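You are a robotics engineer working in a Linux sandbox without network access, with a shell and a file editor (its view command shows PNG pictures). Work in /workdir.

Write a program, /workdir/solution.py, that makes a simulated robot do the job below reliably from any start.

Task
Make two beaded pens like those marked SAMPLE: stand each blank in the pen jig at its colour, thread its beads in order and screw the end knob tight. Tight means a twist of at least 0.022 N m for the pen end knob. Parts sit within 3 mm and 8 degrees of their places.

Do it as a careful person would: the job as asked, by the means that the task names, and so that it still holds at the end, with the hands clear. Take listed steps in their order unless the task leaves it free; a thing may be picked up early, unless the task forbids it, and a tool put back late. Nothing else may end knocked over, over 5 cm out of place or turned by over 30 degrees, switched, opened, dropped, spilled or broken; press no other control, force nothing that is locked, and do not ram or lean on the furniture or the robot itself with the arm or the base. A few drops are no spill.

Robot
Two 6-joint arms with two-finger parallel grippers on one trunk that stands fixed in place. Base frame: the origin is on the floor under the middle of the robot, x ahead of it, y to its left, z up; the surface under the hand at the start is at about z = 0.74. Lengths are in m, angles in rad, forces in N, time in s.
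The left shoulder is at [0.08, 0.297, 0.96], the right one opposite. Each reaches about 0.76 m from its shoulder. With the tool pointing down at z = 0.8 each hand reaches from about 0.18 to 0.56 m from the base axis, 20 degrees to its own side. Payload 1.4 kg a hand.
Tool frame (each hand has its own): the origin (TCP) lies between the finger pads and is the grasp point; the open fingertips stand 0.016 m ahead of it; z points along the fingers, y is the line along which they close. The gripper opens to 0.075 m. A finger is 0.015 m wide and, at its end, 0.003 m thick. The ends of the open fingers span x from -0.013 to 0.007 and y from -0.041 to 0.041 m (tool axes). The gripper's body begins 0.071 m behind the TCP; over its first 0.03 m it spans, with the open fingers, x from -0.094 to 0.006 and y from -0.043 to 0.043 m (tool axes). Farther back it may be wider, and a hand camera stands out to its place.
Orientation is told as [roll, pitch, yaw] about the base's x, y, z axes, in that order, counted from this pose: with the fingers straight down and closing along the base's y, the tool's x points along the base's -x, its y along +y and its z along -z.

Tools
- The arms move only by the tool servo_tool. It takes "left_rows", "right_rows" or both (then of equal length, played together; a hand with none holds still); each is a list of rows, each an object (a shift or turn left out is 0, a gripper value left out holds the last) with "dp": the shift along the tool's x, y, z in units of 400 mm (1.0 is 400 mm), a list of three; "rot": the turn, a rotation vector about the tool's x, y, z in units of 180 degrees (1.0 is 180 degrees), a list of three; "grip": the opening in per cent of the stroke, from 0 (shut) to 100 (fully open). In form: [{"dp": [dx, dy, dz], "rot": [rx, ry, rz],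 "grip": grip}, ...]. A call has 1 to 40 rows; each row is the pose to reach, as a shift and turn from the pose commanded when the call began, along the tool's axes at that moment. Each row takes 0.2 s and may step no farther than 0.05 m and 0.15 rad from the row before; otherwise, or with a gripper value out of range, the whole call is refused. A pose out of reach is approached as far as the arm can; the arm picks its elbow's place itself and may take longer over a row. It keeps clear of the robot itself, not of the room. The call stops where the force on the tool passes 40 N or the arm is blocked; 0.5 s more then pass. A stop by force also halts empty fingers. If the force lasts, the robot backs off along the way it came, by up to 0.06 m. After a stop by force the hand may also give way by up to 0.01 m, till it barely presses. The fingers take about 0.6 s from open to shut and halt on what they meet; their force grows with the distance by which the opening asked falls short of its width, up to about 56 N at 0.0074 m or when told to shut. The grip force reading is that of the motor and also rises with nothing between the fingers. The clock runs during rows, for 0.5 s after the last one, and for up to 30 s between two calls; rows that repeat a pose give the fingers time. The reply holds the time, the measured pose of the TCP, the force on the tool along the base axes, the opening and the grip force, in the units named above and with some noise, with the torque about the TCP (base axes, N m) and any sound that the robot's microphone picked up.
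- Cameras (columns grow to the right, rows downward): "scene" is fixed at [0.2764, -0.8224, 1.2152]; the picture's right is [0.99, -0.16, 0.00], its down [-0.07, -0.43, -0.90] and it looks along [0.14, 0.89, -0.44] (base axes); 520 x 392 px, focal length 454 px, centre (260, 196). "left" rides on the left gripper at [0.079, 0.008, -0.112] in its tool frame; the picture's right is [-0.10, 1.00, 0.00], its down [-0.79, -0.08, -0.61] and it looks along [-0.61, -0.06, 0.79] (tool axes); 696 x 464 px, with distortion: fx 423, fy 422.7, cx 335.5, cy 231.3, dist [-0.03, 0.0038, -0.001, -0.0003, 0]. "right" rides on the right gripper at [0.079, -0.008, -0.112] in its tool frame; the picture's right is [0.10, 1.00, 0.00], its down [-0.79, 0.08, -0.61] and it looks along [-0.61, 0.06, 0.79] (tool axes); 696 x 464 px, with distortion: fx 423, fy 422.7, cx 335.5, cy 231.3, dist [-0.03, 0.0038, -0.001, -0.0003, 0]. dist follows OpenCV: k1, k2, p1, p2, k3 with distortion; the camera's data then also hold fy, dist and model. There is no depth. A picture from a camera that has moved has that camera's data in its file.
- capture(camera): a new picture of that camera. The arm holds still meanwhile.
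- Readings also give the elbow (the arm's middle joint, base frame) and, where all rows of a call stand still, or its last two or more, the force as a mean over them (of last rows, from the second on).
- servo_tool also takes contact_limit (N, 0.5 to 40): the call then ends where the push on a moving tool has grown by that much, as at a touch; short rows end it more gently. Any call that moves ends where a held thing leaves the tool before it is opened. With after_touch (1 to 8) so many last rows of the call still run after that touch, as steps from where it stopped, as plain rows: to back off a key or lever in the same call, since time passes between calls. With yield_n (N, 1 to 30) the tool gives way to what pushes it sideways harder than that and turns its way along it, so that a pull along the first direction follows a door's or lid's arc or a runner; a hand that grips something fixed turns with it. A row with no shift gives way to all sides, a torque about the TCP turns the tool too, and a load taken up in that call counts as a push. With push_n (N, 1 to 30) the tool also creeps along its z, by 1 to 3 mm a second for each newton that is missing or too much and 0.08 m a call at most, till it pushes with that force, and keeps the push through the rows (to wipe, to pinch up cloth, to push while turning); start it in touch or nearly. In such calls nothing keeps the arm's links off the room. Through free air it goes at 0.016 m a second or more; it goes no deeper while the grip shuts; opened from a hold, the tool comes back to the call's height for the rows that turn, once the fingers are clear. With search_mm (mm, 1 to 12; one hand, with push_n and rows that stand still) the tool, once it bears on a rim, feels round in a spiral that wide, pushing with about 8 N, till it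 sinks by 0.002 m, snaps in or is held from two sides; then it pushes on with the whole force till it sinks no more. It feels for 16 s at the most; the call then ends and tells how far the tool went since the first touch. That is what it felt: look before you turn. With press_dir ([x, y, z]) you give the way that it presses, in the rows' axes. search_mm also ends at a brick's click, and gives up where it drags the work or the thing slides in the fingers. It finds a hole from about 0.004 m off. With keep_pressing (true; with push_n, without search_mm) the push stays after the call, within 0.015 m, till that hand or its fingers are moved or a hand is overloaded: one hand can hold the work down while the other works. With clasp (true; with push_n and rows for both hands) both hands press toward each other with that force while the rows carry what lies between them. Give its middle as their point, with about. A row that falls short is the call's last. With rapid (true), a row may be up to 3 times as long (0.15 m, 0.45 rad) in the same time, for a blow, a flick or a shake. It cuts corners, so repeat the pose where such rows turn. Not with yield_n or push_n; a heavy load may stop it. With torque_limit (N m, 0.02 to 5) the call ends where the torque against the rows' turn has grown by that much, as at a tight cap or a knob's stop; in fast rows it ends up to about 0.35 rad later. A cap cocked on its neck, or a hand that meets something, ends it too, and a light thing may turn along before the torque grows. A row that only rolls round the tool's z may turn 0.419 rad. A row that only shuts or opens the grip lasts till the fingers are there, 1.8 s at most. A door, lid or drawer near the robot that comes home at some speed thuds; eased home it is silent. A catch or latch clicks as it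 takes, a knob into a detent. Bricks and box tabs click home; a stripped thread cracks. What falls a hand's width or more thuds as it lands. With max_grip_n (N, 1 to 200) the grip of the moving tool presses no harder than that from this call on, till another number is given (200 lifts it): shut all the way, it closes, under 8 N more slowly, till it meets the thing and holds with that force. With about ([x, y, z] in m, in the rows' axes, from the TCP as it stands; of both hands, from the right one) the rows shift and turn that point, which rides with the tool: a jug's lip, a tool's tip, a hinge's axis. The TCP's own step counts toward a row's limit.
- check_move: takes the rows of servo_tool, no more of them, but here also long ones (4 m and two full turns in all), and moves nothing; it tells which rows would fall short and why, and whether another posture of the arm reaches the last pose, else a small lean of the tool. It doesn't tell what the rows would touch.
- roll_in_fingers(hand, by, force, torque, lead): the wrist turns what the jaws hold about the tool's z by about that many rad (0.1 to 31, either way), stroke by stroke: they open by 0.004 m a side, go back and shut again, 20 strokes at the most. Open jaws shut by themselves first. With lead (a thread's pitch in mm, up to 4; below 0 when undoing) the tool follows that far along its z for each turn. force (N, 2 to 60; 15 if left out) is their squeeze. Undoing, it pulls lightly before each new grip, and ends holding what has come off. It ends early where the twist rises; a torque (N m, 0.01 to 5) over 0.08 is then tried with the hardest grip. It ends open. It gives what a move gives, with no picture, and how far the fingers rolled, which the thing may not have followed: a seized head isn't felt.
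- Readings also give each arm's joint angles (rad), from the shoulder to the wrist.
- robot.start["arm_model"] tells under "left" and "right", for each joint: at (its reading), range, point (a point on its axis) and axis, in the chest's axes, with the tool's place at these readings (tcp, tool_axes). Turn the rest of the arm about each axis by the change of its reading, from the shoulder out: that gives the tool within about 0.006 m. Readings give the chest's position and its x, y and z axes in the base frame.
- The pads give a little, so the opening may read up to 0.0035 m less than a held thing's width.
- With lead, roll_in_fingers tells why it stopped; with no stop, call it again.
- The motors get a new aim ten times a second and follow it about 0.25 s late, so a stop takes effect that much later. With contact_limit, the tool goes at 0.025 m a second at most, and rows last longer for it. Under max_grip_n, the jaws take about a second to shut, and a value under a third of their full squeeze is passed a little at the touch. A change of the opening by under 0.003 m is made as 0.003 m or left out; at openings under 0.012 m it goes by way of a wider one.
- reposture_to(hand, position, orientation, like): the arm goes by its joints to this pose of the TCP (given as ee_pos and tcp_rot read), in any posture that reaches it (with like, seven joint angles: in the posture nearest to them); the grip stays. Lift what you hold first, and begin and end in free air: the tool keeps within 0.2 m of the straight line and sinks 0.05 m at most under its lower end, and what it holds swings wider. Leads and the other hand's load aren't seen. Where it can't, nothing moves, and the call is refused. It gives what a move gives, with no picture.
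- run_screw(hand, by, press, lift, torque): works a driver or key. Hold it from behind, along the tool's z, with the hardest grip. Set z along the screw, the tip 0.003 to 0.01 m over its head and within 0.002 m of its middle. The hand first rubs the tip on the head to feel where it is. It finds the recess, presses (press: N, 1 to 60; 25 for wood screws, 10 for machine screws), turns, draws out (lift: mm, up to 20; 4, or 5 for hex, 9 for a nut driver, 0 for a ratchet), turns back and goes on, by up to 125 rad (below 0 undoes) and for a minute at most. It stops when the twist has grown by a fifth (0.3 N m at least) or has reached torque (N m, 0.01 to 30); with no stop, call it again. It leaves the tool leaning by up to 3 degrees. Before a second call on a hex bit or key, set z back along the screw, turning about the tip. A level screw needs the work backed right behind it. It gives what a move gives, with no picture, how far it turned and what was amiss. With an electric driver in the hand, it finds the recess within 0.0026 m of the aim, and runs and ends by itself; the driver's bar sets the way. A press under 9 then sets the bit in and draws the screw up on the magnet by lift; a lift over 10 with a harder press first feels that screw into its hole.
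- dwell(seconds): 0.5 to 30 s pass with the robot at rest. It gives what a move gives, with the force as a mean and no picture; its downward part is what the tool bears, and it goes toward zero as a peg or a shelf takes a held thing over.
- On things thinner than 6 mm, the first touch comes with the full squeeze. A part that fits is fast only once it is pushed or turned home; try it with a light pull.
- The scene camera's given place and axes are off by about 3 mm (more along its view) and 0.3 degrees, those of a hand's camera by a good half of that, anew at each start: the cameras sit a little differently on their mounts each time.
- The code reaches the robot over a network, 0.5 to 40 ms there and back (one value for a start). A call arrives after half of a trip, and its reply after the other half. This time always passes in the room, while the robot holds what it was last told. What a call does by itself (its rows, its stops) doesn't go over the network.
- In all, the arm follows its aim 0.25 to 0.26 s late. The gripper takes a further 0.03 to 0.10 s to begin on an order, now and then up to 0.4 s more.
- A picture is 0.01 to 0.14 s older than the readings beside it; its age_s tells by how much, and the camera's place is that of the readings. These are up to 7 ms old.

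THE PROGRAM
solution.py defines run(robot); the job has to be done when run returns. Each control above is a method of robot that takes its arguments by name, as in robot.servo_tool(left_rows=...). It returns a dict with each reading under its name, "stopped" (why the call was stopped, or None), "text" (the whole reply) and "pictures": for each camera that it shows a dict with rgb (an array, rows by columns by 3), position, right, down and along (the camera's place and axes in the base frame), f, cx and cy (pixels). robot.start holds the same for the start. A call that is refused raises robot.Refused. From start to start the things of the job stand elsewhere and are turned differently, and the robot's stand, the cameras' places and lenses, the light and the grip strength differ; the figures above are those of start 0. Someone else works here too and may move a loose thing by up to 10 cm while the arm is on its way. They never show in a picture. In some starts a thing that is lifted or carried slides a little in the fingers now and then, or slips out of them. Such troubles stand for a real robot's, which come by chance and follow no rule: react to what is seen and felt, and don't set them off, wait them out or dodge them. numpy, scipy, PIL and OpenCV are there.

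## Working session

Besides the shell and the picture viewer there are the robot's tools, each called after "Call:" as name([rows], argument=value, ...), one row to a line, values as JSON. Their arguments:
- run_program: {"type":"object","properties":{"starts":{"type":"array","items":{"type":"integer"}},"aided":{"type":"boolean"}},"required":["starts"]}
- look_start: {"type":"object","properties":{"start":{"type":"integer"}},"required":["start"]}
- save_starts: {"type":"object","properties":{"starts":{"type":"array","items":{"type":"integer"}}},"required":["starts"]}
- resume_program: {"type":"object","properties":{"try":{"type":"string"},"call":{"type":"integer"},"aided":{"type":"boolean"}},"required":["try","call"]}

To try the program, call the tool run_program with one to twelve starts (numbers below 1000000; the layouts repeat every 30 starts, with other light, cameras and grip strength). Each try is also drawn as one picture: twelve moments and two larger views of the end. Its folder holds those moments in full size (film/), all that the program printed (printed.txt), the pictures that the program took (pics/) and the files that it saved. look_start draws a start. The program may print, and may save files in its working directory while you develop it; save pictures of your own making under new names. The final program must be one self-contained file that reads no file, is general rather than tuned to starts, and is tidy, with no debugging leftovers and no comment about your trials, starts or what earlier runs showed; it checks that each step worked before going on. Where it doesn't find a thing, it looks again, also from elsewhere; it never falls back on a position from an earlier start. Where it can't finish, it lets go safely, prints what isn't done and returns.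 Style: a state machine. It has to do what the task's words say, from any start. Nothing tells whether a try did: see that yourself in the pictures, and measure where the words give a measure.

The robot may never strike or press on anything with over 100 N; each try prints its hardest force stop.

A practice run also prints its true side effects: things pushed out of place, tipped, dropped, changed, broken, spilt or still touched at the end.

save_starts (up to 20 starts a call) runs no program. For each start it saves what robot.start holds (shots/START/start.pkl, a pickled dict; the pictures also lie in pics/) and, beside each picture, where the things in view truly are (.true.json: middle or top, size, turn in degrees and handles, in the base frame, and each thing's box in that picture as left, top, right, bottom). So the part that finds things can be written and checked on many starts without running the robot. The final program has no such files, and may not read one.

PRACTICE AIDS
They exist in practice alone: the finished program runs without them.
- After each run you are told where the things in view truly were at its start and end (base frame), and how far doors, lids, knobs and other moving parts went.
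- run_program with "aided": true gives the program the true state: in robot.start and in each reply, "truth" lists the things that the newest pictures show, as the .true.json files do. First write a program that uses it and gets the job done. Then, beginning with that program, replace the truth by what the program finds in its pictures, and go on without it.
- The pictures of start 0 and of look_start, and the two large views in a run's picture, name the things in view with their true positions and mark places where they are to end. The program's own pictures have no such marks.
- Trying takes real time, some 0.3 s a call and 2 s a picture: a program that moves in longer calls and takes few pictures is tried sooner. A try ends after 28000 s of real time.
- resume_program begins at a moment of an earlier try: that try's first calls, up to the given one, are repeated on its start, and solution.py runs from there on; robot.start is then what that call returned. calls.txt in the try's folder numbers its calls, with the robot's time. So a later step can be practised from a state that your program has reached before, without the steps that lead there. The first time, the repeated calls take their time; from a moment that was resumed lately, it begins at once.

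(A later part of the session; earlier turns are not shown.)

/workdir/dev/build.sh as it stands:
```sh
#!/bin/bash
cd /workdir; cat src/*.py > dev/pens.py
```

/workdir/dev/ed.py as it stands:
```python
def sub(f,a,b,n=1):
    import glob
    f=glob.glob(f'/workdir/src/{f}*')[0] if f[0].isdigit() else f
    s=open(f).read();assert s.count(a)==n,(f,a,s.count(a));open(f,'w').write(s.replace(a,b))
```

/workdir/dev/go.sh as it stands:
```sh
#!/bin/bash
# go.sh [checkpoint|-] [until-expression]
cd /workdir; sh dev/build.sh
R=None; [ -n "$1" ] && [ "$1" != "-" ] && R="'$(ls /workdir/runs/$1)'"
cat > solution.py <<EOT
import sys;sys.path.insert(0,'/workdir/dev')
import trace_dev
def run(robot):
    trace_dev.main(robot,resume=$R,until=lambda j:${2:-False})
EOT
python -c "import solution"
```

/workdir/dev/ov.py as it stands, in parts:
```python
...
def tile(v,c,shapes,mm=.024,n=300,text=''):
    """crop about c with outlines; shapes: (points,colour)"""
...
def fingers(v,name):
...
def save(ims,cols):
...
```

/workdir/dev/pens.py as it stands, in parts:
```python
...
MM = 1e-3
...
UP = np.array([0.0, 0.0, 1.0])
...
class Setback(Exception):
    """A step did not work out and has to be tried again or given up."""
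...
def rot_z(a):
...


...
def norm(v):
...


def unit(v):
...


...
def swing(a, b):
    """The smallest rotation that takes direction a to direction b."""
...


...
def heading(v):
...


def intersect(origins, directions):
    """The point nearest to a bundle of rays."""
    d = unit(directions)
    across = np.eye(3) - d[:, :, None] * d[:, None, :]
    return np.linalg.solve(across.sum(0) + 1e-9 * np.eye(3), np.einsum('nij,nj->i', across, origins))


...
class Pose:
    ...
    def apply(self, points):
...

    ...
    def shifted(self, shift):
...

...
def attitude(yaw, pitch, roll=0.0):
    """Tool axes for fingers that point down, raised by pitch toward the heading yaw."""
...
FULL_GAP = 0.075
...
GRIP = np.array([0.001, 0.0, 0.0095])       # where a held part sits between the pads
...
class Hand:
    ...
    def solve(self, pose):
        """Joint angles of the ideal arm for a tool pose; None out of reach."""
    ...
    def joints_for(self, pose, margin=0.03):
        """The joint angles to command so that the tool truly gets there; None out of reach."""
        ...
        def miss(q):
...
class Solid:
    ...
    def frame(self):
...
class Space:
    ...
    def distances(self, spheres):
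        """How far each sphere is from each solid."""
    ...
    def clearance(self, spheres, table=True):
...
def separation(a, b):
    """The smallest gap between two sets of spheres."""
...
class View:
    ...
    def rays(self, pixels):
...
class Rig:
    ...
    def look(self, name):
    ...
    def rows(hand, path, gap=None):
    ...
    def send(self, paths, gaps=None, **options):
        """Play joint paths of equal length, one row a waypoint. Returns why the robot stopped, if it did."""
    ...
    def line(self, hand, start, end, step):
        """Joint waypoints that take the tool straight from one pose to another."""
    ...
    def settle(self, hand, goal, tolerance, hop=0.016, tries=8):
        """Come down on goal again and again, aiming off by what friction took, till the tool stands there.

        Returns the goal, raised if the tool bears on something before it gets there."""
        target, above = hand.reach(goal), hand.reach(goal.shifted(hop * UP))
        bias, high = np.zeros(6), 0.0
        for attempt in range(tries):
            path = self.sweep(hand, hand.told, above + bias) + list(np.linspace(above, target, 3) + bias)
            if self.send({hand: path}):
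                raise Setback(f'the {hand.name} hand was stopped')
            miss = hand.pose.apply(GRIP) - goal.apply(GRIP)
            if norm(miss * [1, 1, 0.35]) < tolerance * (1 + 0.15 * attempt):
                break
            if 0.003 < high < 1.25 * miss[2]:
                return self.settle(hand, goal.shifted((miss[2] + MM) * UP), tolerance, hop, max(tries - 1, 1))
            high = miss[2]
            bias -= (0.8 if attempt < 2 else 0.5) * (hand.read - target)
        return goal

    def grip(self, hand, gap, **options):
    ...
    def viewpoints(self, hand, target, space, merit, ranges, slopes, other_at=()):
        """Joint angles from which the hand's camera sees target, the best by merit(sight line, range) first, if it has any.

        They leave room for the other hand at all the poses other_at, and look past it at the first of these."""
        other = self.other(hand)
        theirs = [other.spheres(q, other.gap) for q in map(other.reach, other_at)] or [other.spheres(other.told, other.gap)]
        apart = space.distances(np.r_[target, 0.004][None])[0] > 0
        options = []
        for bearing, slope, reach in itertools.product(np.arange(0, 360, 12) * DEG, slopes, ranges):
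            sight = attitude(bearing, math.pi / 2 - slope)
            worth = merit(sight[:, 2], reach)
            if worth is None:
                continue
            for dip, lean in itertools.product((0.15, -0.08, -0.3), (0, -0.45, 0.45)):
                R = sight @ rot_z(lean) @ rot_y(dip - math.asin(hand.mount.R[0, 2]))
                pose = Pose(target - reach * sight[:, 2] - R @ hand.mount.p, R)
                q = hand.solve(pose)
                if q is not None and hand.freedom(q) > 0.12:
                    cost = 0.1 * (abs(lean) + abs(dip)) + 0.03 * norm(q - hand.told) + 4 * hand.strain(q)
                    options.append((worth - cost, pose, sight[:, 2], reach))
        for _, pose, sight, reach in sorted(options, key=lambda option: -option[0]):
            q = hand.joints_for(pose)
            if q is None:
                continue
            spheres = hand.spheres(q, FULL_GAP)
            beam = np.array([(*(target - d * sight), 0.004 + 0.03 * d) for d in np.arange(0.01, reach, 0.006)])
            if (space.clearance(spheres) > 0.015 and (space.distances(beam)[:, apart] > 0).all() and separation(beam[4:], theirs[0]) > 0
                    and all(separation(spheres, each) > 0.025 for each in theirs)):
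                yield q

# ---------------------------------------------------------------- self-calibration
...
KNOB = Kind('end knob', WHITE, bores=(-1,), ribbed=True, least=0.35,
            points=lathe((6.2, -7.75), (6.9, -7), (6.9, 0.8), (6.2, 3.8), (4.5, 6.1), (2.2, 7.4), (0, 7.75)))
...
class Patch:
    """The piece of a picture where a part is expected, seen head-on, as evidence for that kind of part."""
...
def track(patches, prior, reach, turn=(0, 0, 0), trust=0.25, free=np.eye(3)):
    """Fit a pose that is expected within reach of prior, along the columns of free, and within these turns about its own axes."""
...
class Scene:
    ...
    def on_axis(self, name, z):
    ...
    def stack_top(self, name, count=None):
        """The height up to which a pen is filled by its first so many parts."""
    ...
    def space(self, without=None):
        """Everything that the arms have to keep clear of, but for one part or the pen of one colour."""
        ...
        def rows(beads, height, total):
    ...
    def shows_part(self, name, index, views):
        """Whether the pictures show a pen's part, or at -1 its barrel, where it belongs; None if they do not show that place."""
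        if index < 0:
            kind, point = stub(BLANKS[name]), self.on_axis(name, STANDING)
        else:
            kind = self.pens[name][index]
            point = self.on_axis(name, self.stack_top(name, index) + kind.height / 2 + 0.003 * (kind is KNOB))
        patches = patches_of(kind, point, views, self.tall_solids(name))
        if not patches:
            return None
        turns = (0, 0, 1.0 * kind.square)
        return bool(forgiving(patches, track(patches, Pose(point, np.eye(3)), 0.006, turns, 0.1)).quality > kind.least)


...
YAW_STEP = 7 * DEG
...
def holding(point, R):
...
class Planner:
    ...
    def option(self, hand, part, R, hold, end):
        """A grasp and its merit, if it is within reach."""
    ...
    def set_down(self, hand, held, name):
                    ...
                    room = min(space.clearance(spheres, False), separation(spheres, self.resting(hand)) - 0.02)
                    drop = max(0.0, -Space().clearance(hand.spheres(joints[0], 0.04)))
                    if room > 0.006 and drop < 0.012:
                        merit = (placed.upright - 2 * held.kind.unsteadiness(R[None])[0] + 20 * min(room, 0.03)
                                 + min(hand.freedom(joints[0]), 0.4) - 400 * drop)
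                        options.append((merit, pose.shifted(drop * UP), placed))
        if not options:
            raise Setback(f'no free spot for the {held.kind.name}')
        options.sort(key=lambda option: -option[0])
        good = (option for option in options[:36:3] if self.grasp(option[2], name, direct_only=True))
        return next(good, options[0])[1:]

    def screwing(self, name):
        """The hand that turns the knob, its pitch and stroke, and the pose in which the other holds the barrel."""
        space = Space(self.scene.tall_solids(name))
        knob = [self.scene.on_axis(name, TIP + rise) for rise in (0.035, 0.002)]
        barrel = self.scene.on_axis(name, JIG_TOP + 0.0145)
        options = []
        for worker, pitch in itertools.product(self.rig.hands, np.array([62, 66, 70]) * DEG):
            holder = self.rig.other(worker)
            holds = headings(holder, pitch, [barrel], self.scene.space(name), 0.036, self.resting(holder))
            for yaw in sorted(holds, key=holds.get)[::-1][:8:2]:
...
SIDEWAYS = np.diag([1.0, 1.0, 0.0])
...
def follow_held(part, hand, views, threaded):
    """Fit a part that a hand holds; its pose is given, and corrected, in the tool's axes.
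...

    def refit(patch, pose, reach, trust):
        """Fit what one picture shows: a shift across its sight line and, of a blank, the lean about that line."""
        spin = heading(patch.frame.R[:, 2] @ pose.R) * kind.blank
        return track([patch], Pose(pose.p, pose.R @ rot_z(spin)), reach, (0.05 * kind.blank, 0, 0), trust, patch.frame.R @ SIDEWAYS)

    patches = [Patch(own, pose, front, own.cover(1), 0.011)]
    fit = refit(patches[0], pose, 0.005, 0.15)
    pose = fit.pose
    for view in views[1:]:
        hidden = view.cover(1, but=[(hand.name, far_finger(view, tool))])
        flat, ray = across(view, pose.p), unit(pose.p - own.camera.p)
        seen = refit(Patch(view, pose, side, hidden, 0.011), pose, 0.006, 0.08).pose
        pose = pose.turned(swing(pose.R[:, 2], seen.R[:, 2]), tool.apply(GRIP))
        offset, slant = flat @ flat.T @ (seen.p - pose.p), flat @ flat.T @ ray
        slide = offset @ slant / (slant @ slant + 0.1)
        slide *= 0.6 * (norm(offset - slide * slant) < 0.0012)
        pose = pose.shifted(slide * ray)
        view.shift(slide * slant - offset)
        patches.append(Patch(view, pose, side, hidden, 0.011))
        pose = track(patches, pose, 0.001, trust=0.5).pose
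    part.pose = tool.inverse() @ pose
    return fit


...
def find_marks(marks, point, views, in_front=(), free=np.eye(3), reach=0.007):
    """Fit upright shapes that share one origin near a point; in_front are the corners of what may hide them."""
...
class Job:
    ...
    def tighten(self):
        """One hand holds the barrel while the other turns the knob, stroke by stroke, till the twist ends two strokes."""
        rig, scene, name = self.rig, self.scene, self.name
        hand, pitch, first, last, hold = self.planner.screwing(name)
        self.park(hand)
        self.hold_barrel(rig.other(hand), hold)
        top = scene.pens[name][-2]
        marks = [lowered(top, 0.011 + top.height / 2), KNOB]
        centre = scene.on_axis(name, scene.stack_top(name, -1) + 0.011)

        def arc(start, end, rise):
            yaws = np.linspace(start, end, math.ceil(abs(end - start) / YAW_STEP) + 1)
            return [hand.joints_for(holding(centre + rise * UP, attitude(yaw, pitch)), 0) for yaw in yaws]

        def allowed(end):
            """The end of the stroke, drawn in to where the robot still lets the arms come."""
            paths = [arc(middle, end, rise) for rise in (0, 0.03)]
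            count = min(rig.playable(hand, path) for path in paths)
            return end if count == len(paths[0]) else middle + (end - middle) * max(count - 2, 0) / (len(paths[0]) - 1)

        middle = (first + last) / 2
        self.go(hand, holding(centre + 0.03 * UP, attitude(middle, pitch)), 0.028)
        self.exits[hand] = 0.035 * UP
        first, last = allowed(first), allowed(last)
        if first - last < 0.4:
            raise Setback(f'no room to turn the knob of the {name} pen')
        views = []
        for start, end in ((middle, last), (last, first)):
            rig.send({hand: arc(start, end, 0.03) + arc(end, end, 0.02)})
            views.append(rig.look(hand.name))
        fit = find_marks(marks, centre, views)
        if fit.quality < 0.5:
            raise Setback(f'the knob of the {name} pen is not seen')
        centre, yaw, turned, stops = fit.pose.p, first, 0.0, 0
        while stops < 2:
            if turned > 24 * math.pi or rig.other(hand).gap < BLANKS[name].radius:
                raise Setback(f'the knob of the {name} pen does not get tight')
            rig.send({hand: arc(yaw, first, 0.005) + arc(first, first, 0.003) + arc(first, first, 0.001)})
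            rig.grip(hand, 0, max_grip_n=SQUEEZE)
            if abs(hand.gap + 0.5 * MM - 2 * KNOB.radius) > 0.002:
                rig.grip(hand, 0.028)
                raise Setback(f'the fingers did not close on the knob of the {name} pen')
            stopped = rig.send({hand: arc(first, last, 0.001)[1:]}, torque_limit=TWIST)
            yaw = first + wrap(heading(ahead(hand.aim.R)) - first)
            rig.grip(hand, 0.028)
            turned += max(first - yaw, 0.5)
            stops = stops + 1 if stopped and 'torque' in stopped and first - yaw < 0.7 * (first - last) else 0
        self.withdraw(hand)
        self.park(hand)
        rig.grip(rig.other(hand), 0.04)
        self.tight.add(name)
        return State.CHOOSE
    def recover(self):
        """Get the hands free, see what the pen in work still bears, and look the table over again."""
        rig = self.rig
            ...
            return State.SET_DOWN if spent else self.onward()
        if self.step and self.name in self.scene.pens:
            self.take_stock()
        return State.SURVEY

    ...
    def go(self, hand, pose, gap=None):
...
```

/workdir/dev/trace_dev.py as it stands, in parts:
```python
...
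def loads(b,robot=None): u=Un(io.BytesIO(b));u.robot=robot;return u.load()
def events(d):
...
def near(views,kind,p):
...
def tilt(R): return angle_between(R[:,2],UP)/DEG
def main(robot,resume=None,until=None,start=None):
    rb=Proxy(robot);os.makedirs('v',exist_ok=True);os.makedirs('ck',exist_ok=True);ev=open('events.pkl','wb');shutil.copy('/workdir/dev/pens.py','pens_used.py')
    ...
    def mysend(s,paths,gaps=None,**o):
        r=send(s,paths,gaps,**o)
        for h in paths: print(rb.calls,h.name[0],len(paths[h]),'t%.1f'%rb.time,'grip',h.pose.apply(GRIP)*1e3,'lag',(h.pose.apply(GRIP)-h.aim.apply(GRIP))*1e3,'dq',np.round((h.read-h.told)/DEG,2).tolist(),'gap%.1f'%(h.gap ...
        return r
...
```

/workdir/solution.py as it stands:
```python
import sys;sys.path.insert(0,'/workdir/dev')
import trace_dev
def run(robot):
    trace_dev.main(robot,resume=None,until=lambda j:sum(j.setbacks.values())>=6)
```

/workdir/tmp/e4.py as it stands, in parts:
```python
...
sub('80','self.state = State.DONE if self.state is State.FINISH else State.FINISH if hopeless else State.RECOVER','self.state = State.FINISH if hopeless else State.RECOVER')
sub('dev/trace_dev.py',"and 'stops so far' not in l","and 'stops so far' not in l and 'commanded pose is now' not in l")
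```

```bash
cd /workdir; cat > tmp/e5.py <<'EOF'
import sys;sys.path.insert(0,'dev')
from ed import sub
sub('30','bias, high = np.zeros(6), 0.0\n','bias, highs = np.zeros(6), []\n')
sub('30','''            if 0.003 < high < 1.25 * miss[2]:
                return self.settle(hand, goal.shifted((miss[2] + MM) * UP), tolerance, hop, max(tries - 1, 1))
            high = miss[2]
''','''            highs = highs[-2:] + [miss[2]]
            if attempt >= 2 and min(highs) > 0.003 and np.ptp(highs) < 0.0012:
                return self.settle(hand, goal.shifted((miss[2] + 0.5 * MM) * UP), tolerance, hop, tries - 1)
''')
# roomier posts first
sub('30','''        for _, pose, sight, reach in sorted(options, key=lambda option: -option[0]):
            q = hand.joints_for(pose)
            if q is None:
                continue
            spheres = hand.spheres(q, FULL_GAP)
            beam = np.array([(*(target - d * sight), 0.004 + 0.03 * d) for d in np.arange(0.01, reach, 0.006)])
            if (space.clearance(spheres) > 0.015 and (space.distances(beam)[:, apart] > 0).all() and separation(beam[4:], theirs[0]) > 0
                    and all(separation(spheres, each) > 0.025 for each in theirs)):
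                yield q
''','''        options.sort(key=lambda option: -option[0])
        for first in range(0, len(options), 150):
            posts = []
            for worth, pose, sight, reach in options[first:first + 150]:
                q = hand.joints_for(pose)
                beam = np.array([(*(target - d * sight), 0.004 + 0.03 * d) for d in np.arange(0.01, reach, 0.006)])
                if q is not None and (space.distances(beam)[:, apart] > 0).all() and separation(beam[4:], theirs[0]) > 0:
                    spheres = hand.spheres(q, FULL_GAP)
                    berth = min(separation(spheres, each) for each in theirs)
                    if berth > 0.025 and space.clearance(spheres) > 0.015:
                        posts.append((worth + 15 * min(berth, 0.055), q))
            yield from (q for _, q in sorted(posts, key=lambda post: -post[0]))
''')
sub('10','''def intersect(origins, directions):
    """The point nearest to a bundle of rays."""
    d = unit(directions)
    across = np.eye(3) - d[:, :, None] * d[:, None, :]
    return np.linalg.solve(across.sum(0) + 1e-9 * np.eye(3), np.einsum('nij,nj->i', across, origins))
''','''def meeting(points, directions, expected):
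    """Slide points along their lines till they are nearest to each other, and somewhat to where they are expected."""
    along = np.array([np.outer(d, d) for d in unit(directions)])
    across = np.eye(3) - along
    middle = np.linalg.solve(across.sum(0) + 0.1 * np.eye(3), np.einsum('nij,nj->i', across, points) + 0.1 * expected)
    return points + np.einsum('nij,nj->ni', along, middle - points)
''')
sub('80','''        centre = scene.on_axis(name, scene.stack_top(name, -1) + 0.011)

        def arc(start, end, rise):
            yaws = np.linspace(start, end, math.ceil(abs(end - start) / YAW_STEP) + 1)
            return [hand.joints_for(holding(centre + rise * UP, attitude(yaw, pitch)), 0) for yaw in yaws]
''','''        centre = scene.on_axis(name, scene.stack_top(name, -1) + 0.011)
        centres = np.array([centre, centre])        # of the knob, as the hand finds it at the end and at the start of its stroke

        def arc(start, end, rise):
            yaws = np.linspace(start, end, math.ceil(abs(end - start) / YAW_STEP) + 1)
            points = np.transpose([np.interp(yaws, (last, first), column) for column in centres.T])
            return [hand.reach(holding(point + rise * UP, attitude(yaw, pitch))) for yaw, point in zip(yaws, points)]
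''')
sub('80','''        views = []
        for start, end in ((middle, last), (last, first)):
            rig.send({hand: arc(start, end, 0.03) + arc(end, end, 0.02)})
            views.append(rig.look(hand.name))
        fit = find_marks(marks, centre, views)
        if fit.quality < 0.5:
            raise Setback(f'the knob of the {name} pen is not seen')
        centre, yaw, turned, stops = fit.pose.p, first, 0.0, 0
''','''        points, sights = [], []
        for start, end in ((middle, last), (last, first)):
            rig.send({hand: arc(start, end, 0.03) + arc(end, end, 0.02)})
            view = rig.look(hand.name)
            fit = find_marks(marks, centre, [view], free=across(view, centre), reach=0.011)
            points.append(fit.pose.p if fit.quality > 0.5 else centre)
            sights.append(points[-1] - view.camera.p)
        centres[:] = meeting(np.array(points), sights, centre)
        yaw, turned, stops = first, 0.0, 0
''')
sub('80','''            if abs(hand.gap + 0.5 * MM - 2 * KNOB.radius) > 0.002:
                rig.grip(hand, 0.028)
''','''            if abs(hand.gap + 0.5 * MM - 2 * KNOB.radius) > 0.002:
                if hand.gap < 0.005 and not turned and self.setbacks[self.step]:
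                    scene.pens[name].pop()
                rig.grip(hand, 0.028)
''')
sub('80','''        if self.step and self.name in self.scene.pens:
''','''        if self.step and KNOB not in self.scene.pens.get(self.name, [KNOB]):
''')
sub('60','''self.stack_top(name, index) + kind.height / 2 + 0.003 * (kind is KNOB))''','''self.stack_top(name, index) + kind.height / 2)''')
sub('75','''    def refit(patch, pose, reach, trust):
        """Fit what one picture shows: a shift across its sight line and, of a blank, the lean about that line."""
        spin = heading(patch.frame.R[:, 2] @ pose.R) * kind.blank
        return track([patch], Pose(pose.p, pose.R @ rot_z(spin)), reach, (0.05 * kind.blank, 0, 0), trust, patch.frame.R @ SIDEWAYS)
''','''    def refit(patch, pose, reach, trust, stretch=np.eye(3)):
        """Fit what one picture shows: a shift across its sight line and, of a blank, the lean about that line."""
        spin = heading(patch.frame.R[:, 2] @ pose.R) * kind.blank
        return track([patch], Pose(pose.p, pose.R @ rot_z(spin)), reach, (0.05 * kind.blank, 0, 0), trust,
                     stretch @ patch.frame.R @ SIDEWAYS)
''')
sub('75','''        seen = refit(Patch(view, pose, side, hidden, 0.011), pose, 0.006, 0.08).pose
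        pose = pose.turned(swing(pose.R[:, 2], seen.R[:, 2]), tool.apply(GRIP))
        offset, slant = flat @ flat.T @ (seen.p - pose.p), flat @ flat.T @ ray
        slide = offset @ slant / (slant @ slant + 0.1)
        slide *= 0.6 * (norm(offset - slide * slant) < 0.0012)
''','''        slant = flat @ flat.T @ ray
        stretch = np.eye(3) + (0.4 + 1.6 * kind.blank) * np.outer(slant, slant)
        seen = refit(Patch(view, pose, side, hidden, 0.013 + 0.01 * kind.blank), pose, 0.006, 0.08, stretch).pose
        pose = pose.turned(swing(pose.R[:, 2], seen.R[:, 2]), tool.apply(GRIP))
        offset = flat @ flat.T @ (seen.p - pose.p)
        slide = offset @ slant / (slant @ slant + 0.1)
        slide *= (0.6 + 0.4 * (abs(slide) > 0.004)) * (norm(offset - slide * slant) < 0.0012 + 0.4 * kind.blank * norm(offset))
''')
sub('75','''        flat, ray = across(view, pose.p), unit(pose.p - own.camera.p)
''','''        flat, ray = across(view, pose.p), unit(pose.p - own.camera.p)
''')
EOF
python tmp/e5.py; sh dev/build.sh; cat > tmp/t4.py <<'EOF'
import sys;sys.path.insert(0,'/workdir/dev')
from ov import *
ims=[];rows=[]
for d in sorted(glob.glob('/workdir/runs/03[58]_start*')):
    for c,st,name,b,r in events(d):
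        if name=='follow_held':
            a=loads(b)[0];part,hand,vs=a[:3]
            if len(vs)<2 or not part.kind.blank: continue
            p0=part.pose.p.copy();e0=vs[1].camera.p.copy()
            f=follow_held(part,hand,vs,False);pose=hand.pose@part.pose
            rows.append((d[-2:],c,(part.pose.p-p0)*1e3,(vs[1].camera.p-e0)*1e3,tilt(pose.R),near(vs,part.kind,pose.p)))
            if norm(part.pose.p-p0)>.003 or norm(vs[1].camera.p-e0)>.003:
                print(*rows[-1]);ims.append(tile(vs[1],pose.p,fingers(vs[1],hand.name)+[(pose.apply(part.kind.points),(0,255,0))],.05,text=d[-2:]))
print(len(rows));save(ims[:18],6)
EOF
rm -f tmp/a.png; python tmp/t4.py
```

```text
30 110 [ 1.6  0.2 -5.3] [ 0.3 -0.7 -1.6] 1.4724753552460166 e[ 2.   0.2 -0.4] T1
30 115 [ 1.1  0.4 -4.3] [ 0.3 -0.7 -1.3] 0.7062243386519085 e[ 3.3  0.5 -0.3] T3
30 124 [ 1.5  0.3 -4.4] [ 0.3 -0.7 -1.5] 0.4391964216423183 e[ 2.9  0.1 -0.9] T2
30 130 [ 1.4  0.3 -4.3] [ 0.3 -0.7 -1.4] 0.1293691300161548 e[ 3.9  0.1 -1. ] T2
30 139 [ 1.3  0.2 -4.1] [ 0.4 -0.6 -1.2] 0.6162539783778205 e[ 4.4  1.2 -0.7] T2
30 145 [ 1.3  0.3 -4.2] [ 0.3 -0.7 -1.5] 0.3323181516577888 e[ 2.6 -0.  -0.2] T2
30 151 [ 1.5  0.3 -4.2] [ 0.3 -0.7 -1.5] 0.8157411730556896 e[ 3.4  0.5 -0.3] T2
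30 160 [ 1.4  0.3 -4. ] [ 0.3 -0.5 -1.1] 0.4960846719804683 e[ 4.2  1.1 -0.8] T2
30 166 [ 1.2  0.3 -3.9] [ 0.3 -0.6 -1.2] 0.2948983942985086 e[ 3.1  0.3 -0.7] T2
30 172 [ 1.2  0.2 -4. ] [ 0.3 -0.5 -1. ] 0.3372617724572213 e[ 3.5 -0.3 -0.4] T2
31 74 [-0.1 -0.1 -0.3] [-2.2 -3.8  6.6] 0.7585554311624976 e[ 1.9 -0.9 -0.3] T1
33 78 [ 1.1 -0.1 -4.3] [ 0.1  0.5 -1.2] 0.5354762705551466 e[ 1.3 -0.1 -1.8] T2
33 107 [-0.2 -0.1  0. ] [-1.8  0.  -2.5] 0.31676041086992257 e[-0.6  0.3 -2.6] T1
37 185 [ 3.9 -0.6 -7.7] [1.6 0.  2.2] 0.46078986159171154 e[-0.2 -1.1 -2.8] T0
37 191 [ 3.3 -0.6 -7.4] [ 1.9 -0.2  3.2] 0.37562658465181353 e[ 0.1 -0.1 -2.5] T1
37 220 [ 1.5 -0.2 -3.6] [ 0.5 -0.  -0.4] 1.7128995756300305 e[ 7.2  2.2 -5.3] T2
37 228 [ 3.  -0.4 -3.7] [ 0.5  0.3 -1.3] 0.467434922380565 e[ 5.1  3.5 -5.7] T2
37 232 [ 3.  -0.3 -3.7] [ 0.7 -0.6  0.9] 1.0377868480102022 e[ 6.   2.6 -7.1] T2
37 236 [ 2.7 -0.3 -4.1] [ 0.7 -0.5  0.7] 0.6593632264055831 e[ 6.2  2.  -8.1] T1
48 110 [ 1.7 -0.5 -4.4] [ 0.   0.9 -2.3] 1.186092240104008 e[ 1.3  0.3 -2.3] T1
60 149 [ 3.9  0.6 -8.3] [ 0.9 -0.3 -0.3] 0.4643048501712095 e[2.2 1.4 0.8] T0
60 155 [ 2.1  0.4 -3.9] [ 0.4 -0.3 -0.3] 0.9168220386035199 e[0.5 0.6 0.3] T1
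67 119 [ 2.  -0.3 -4.7] [ 0.   0.5 -0.8] 0.8986749483503506 e[ 0.1 -0.6 -2.5] T1
67 124 [-0.1  0.1  0. ] [3.9 3.4 3.2] 0.4324133867614246 e[ 4.1  3.3 -2.3] T1
67 172 [ 4.3 -0.8 -9.1] [ 1.4 -1.4  2.7] 1.2410177634659507 e[ 2.4  1.2 -7.1] T0
67 176 [ 0.3  0.  -0.4] [ 4.4 -2.5  3.3] 1.137852151429593 e[11.6  3.8 -5.8] T1
67 189 [ 4.1 -0.5 -9.1] [ 1.2 -1.3  2.5] 0.8444970372490465 e[ 3.8  0.2 -5.3] T1
67 194 [ 3.  -0.1 -4.5] [ 0.7 -1.3  2.8] 0.6607357213431665 e[ 7.5  1.7 -6.2] T3
67 206 [ 3.6 -0.5 -8.8] [ 1.2 -1.1  1.9] 0.7212305976136704 e[ 3.2  0.8 -6.1] T1
67 209 [ 3.2 -0.4 -8.7] [ 1.  -1.6  3.5] 0.9175011068555922 e[ 3.   0.9 -6. ] T2
67 221 [ 3.7 -0.3 -7.7] [ 0.9 -1.8  4.1] 0.7024734620225472 e[ 4.3  1.2 -6. ] T2
67 226 [ 3.7 -0.4 -7.6] [ 0.9 -1.7  3.9] 0.323869368602613 e[ 3.7  0.9 -5.9] T3
44
```

View /workdir/tmp/a.png

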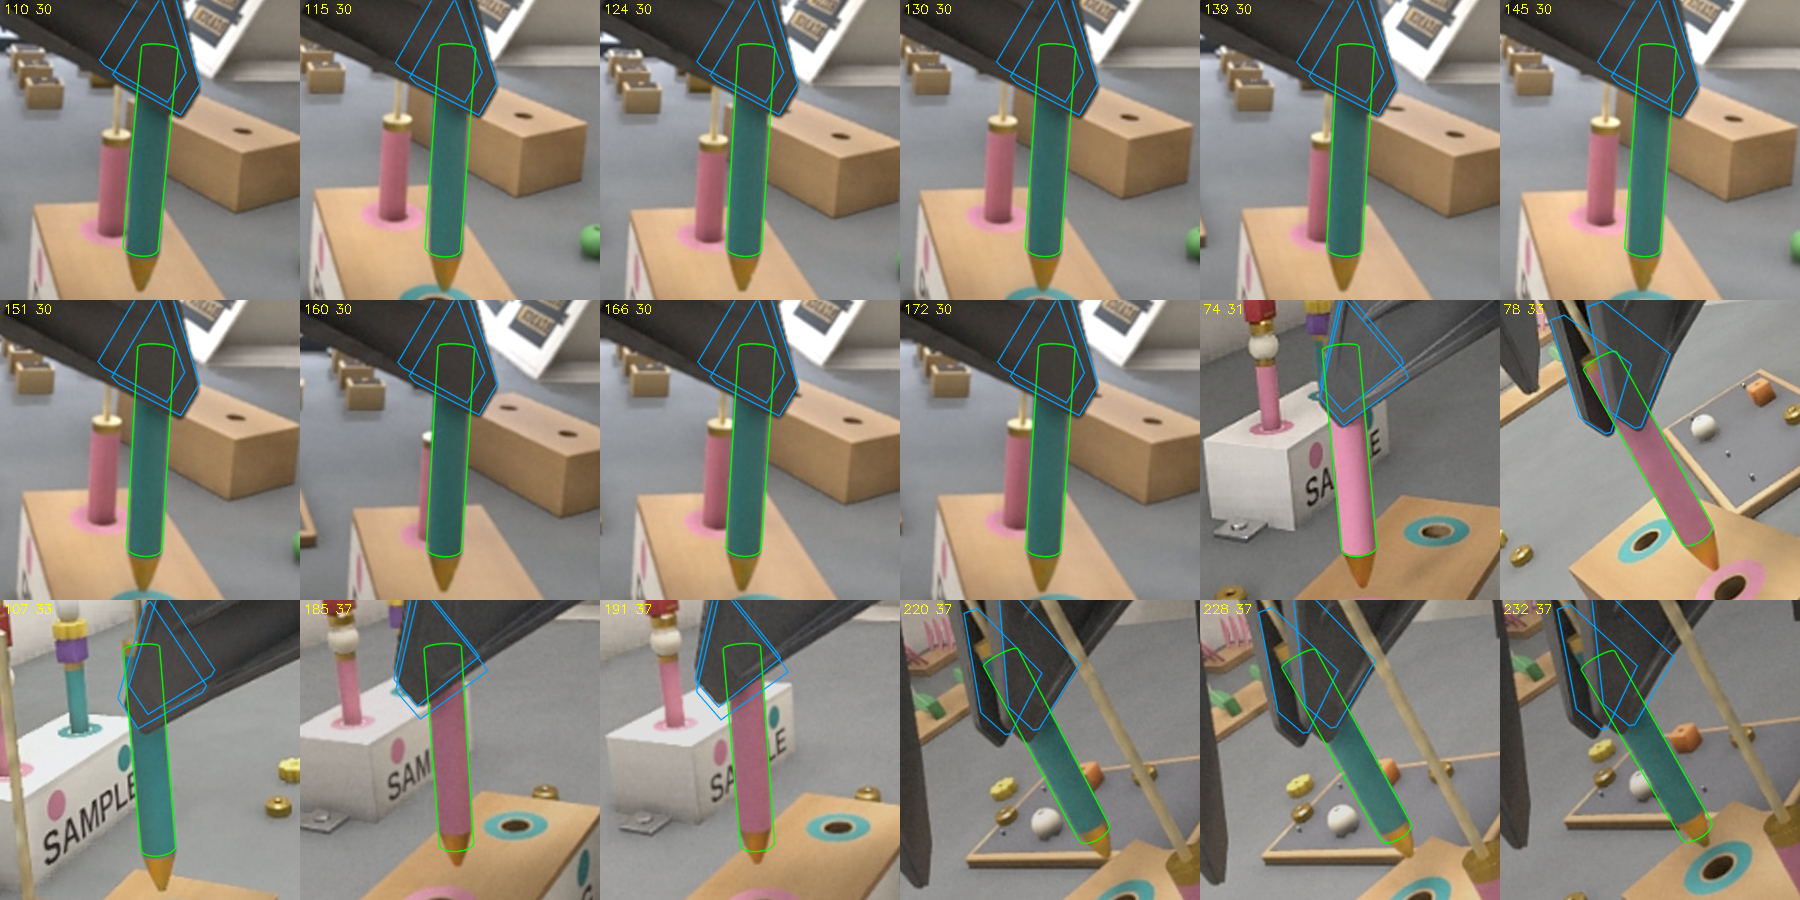

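```bash
cd /workdir; python - <<'EOF'
import sys;sys.path.insert(0,'dev')
from ed import sub
sub('dev/trace_dev.py','def main(robot,resume=None,until=None,start=None):','def main(robot,resume=None,until=None,start=None,quick=False):')
sub('dev/trace_dev.py','''        r=send(s,paths,gaps,**o)
''','''        cut=quick and 'torque_limit' in o
        if cut: paths={h:p[:max(1,int(len(p)*.6))] for h,p in paths.items()}
        r=send(s,paths,gaps,**o) or cut and 'torque' or None
''')
sub('dev/go.sh','until=lambda j:${2:-False})','until=lambda j:${2:-False},quick=${3:-False})')
EOF
sh dev/go.sh - "sum(j.setbacks.values())>=6" True
```

```text
(no output)
```

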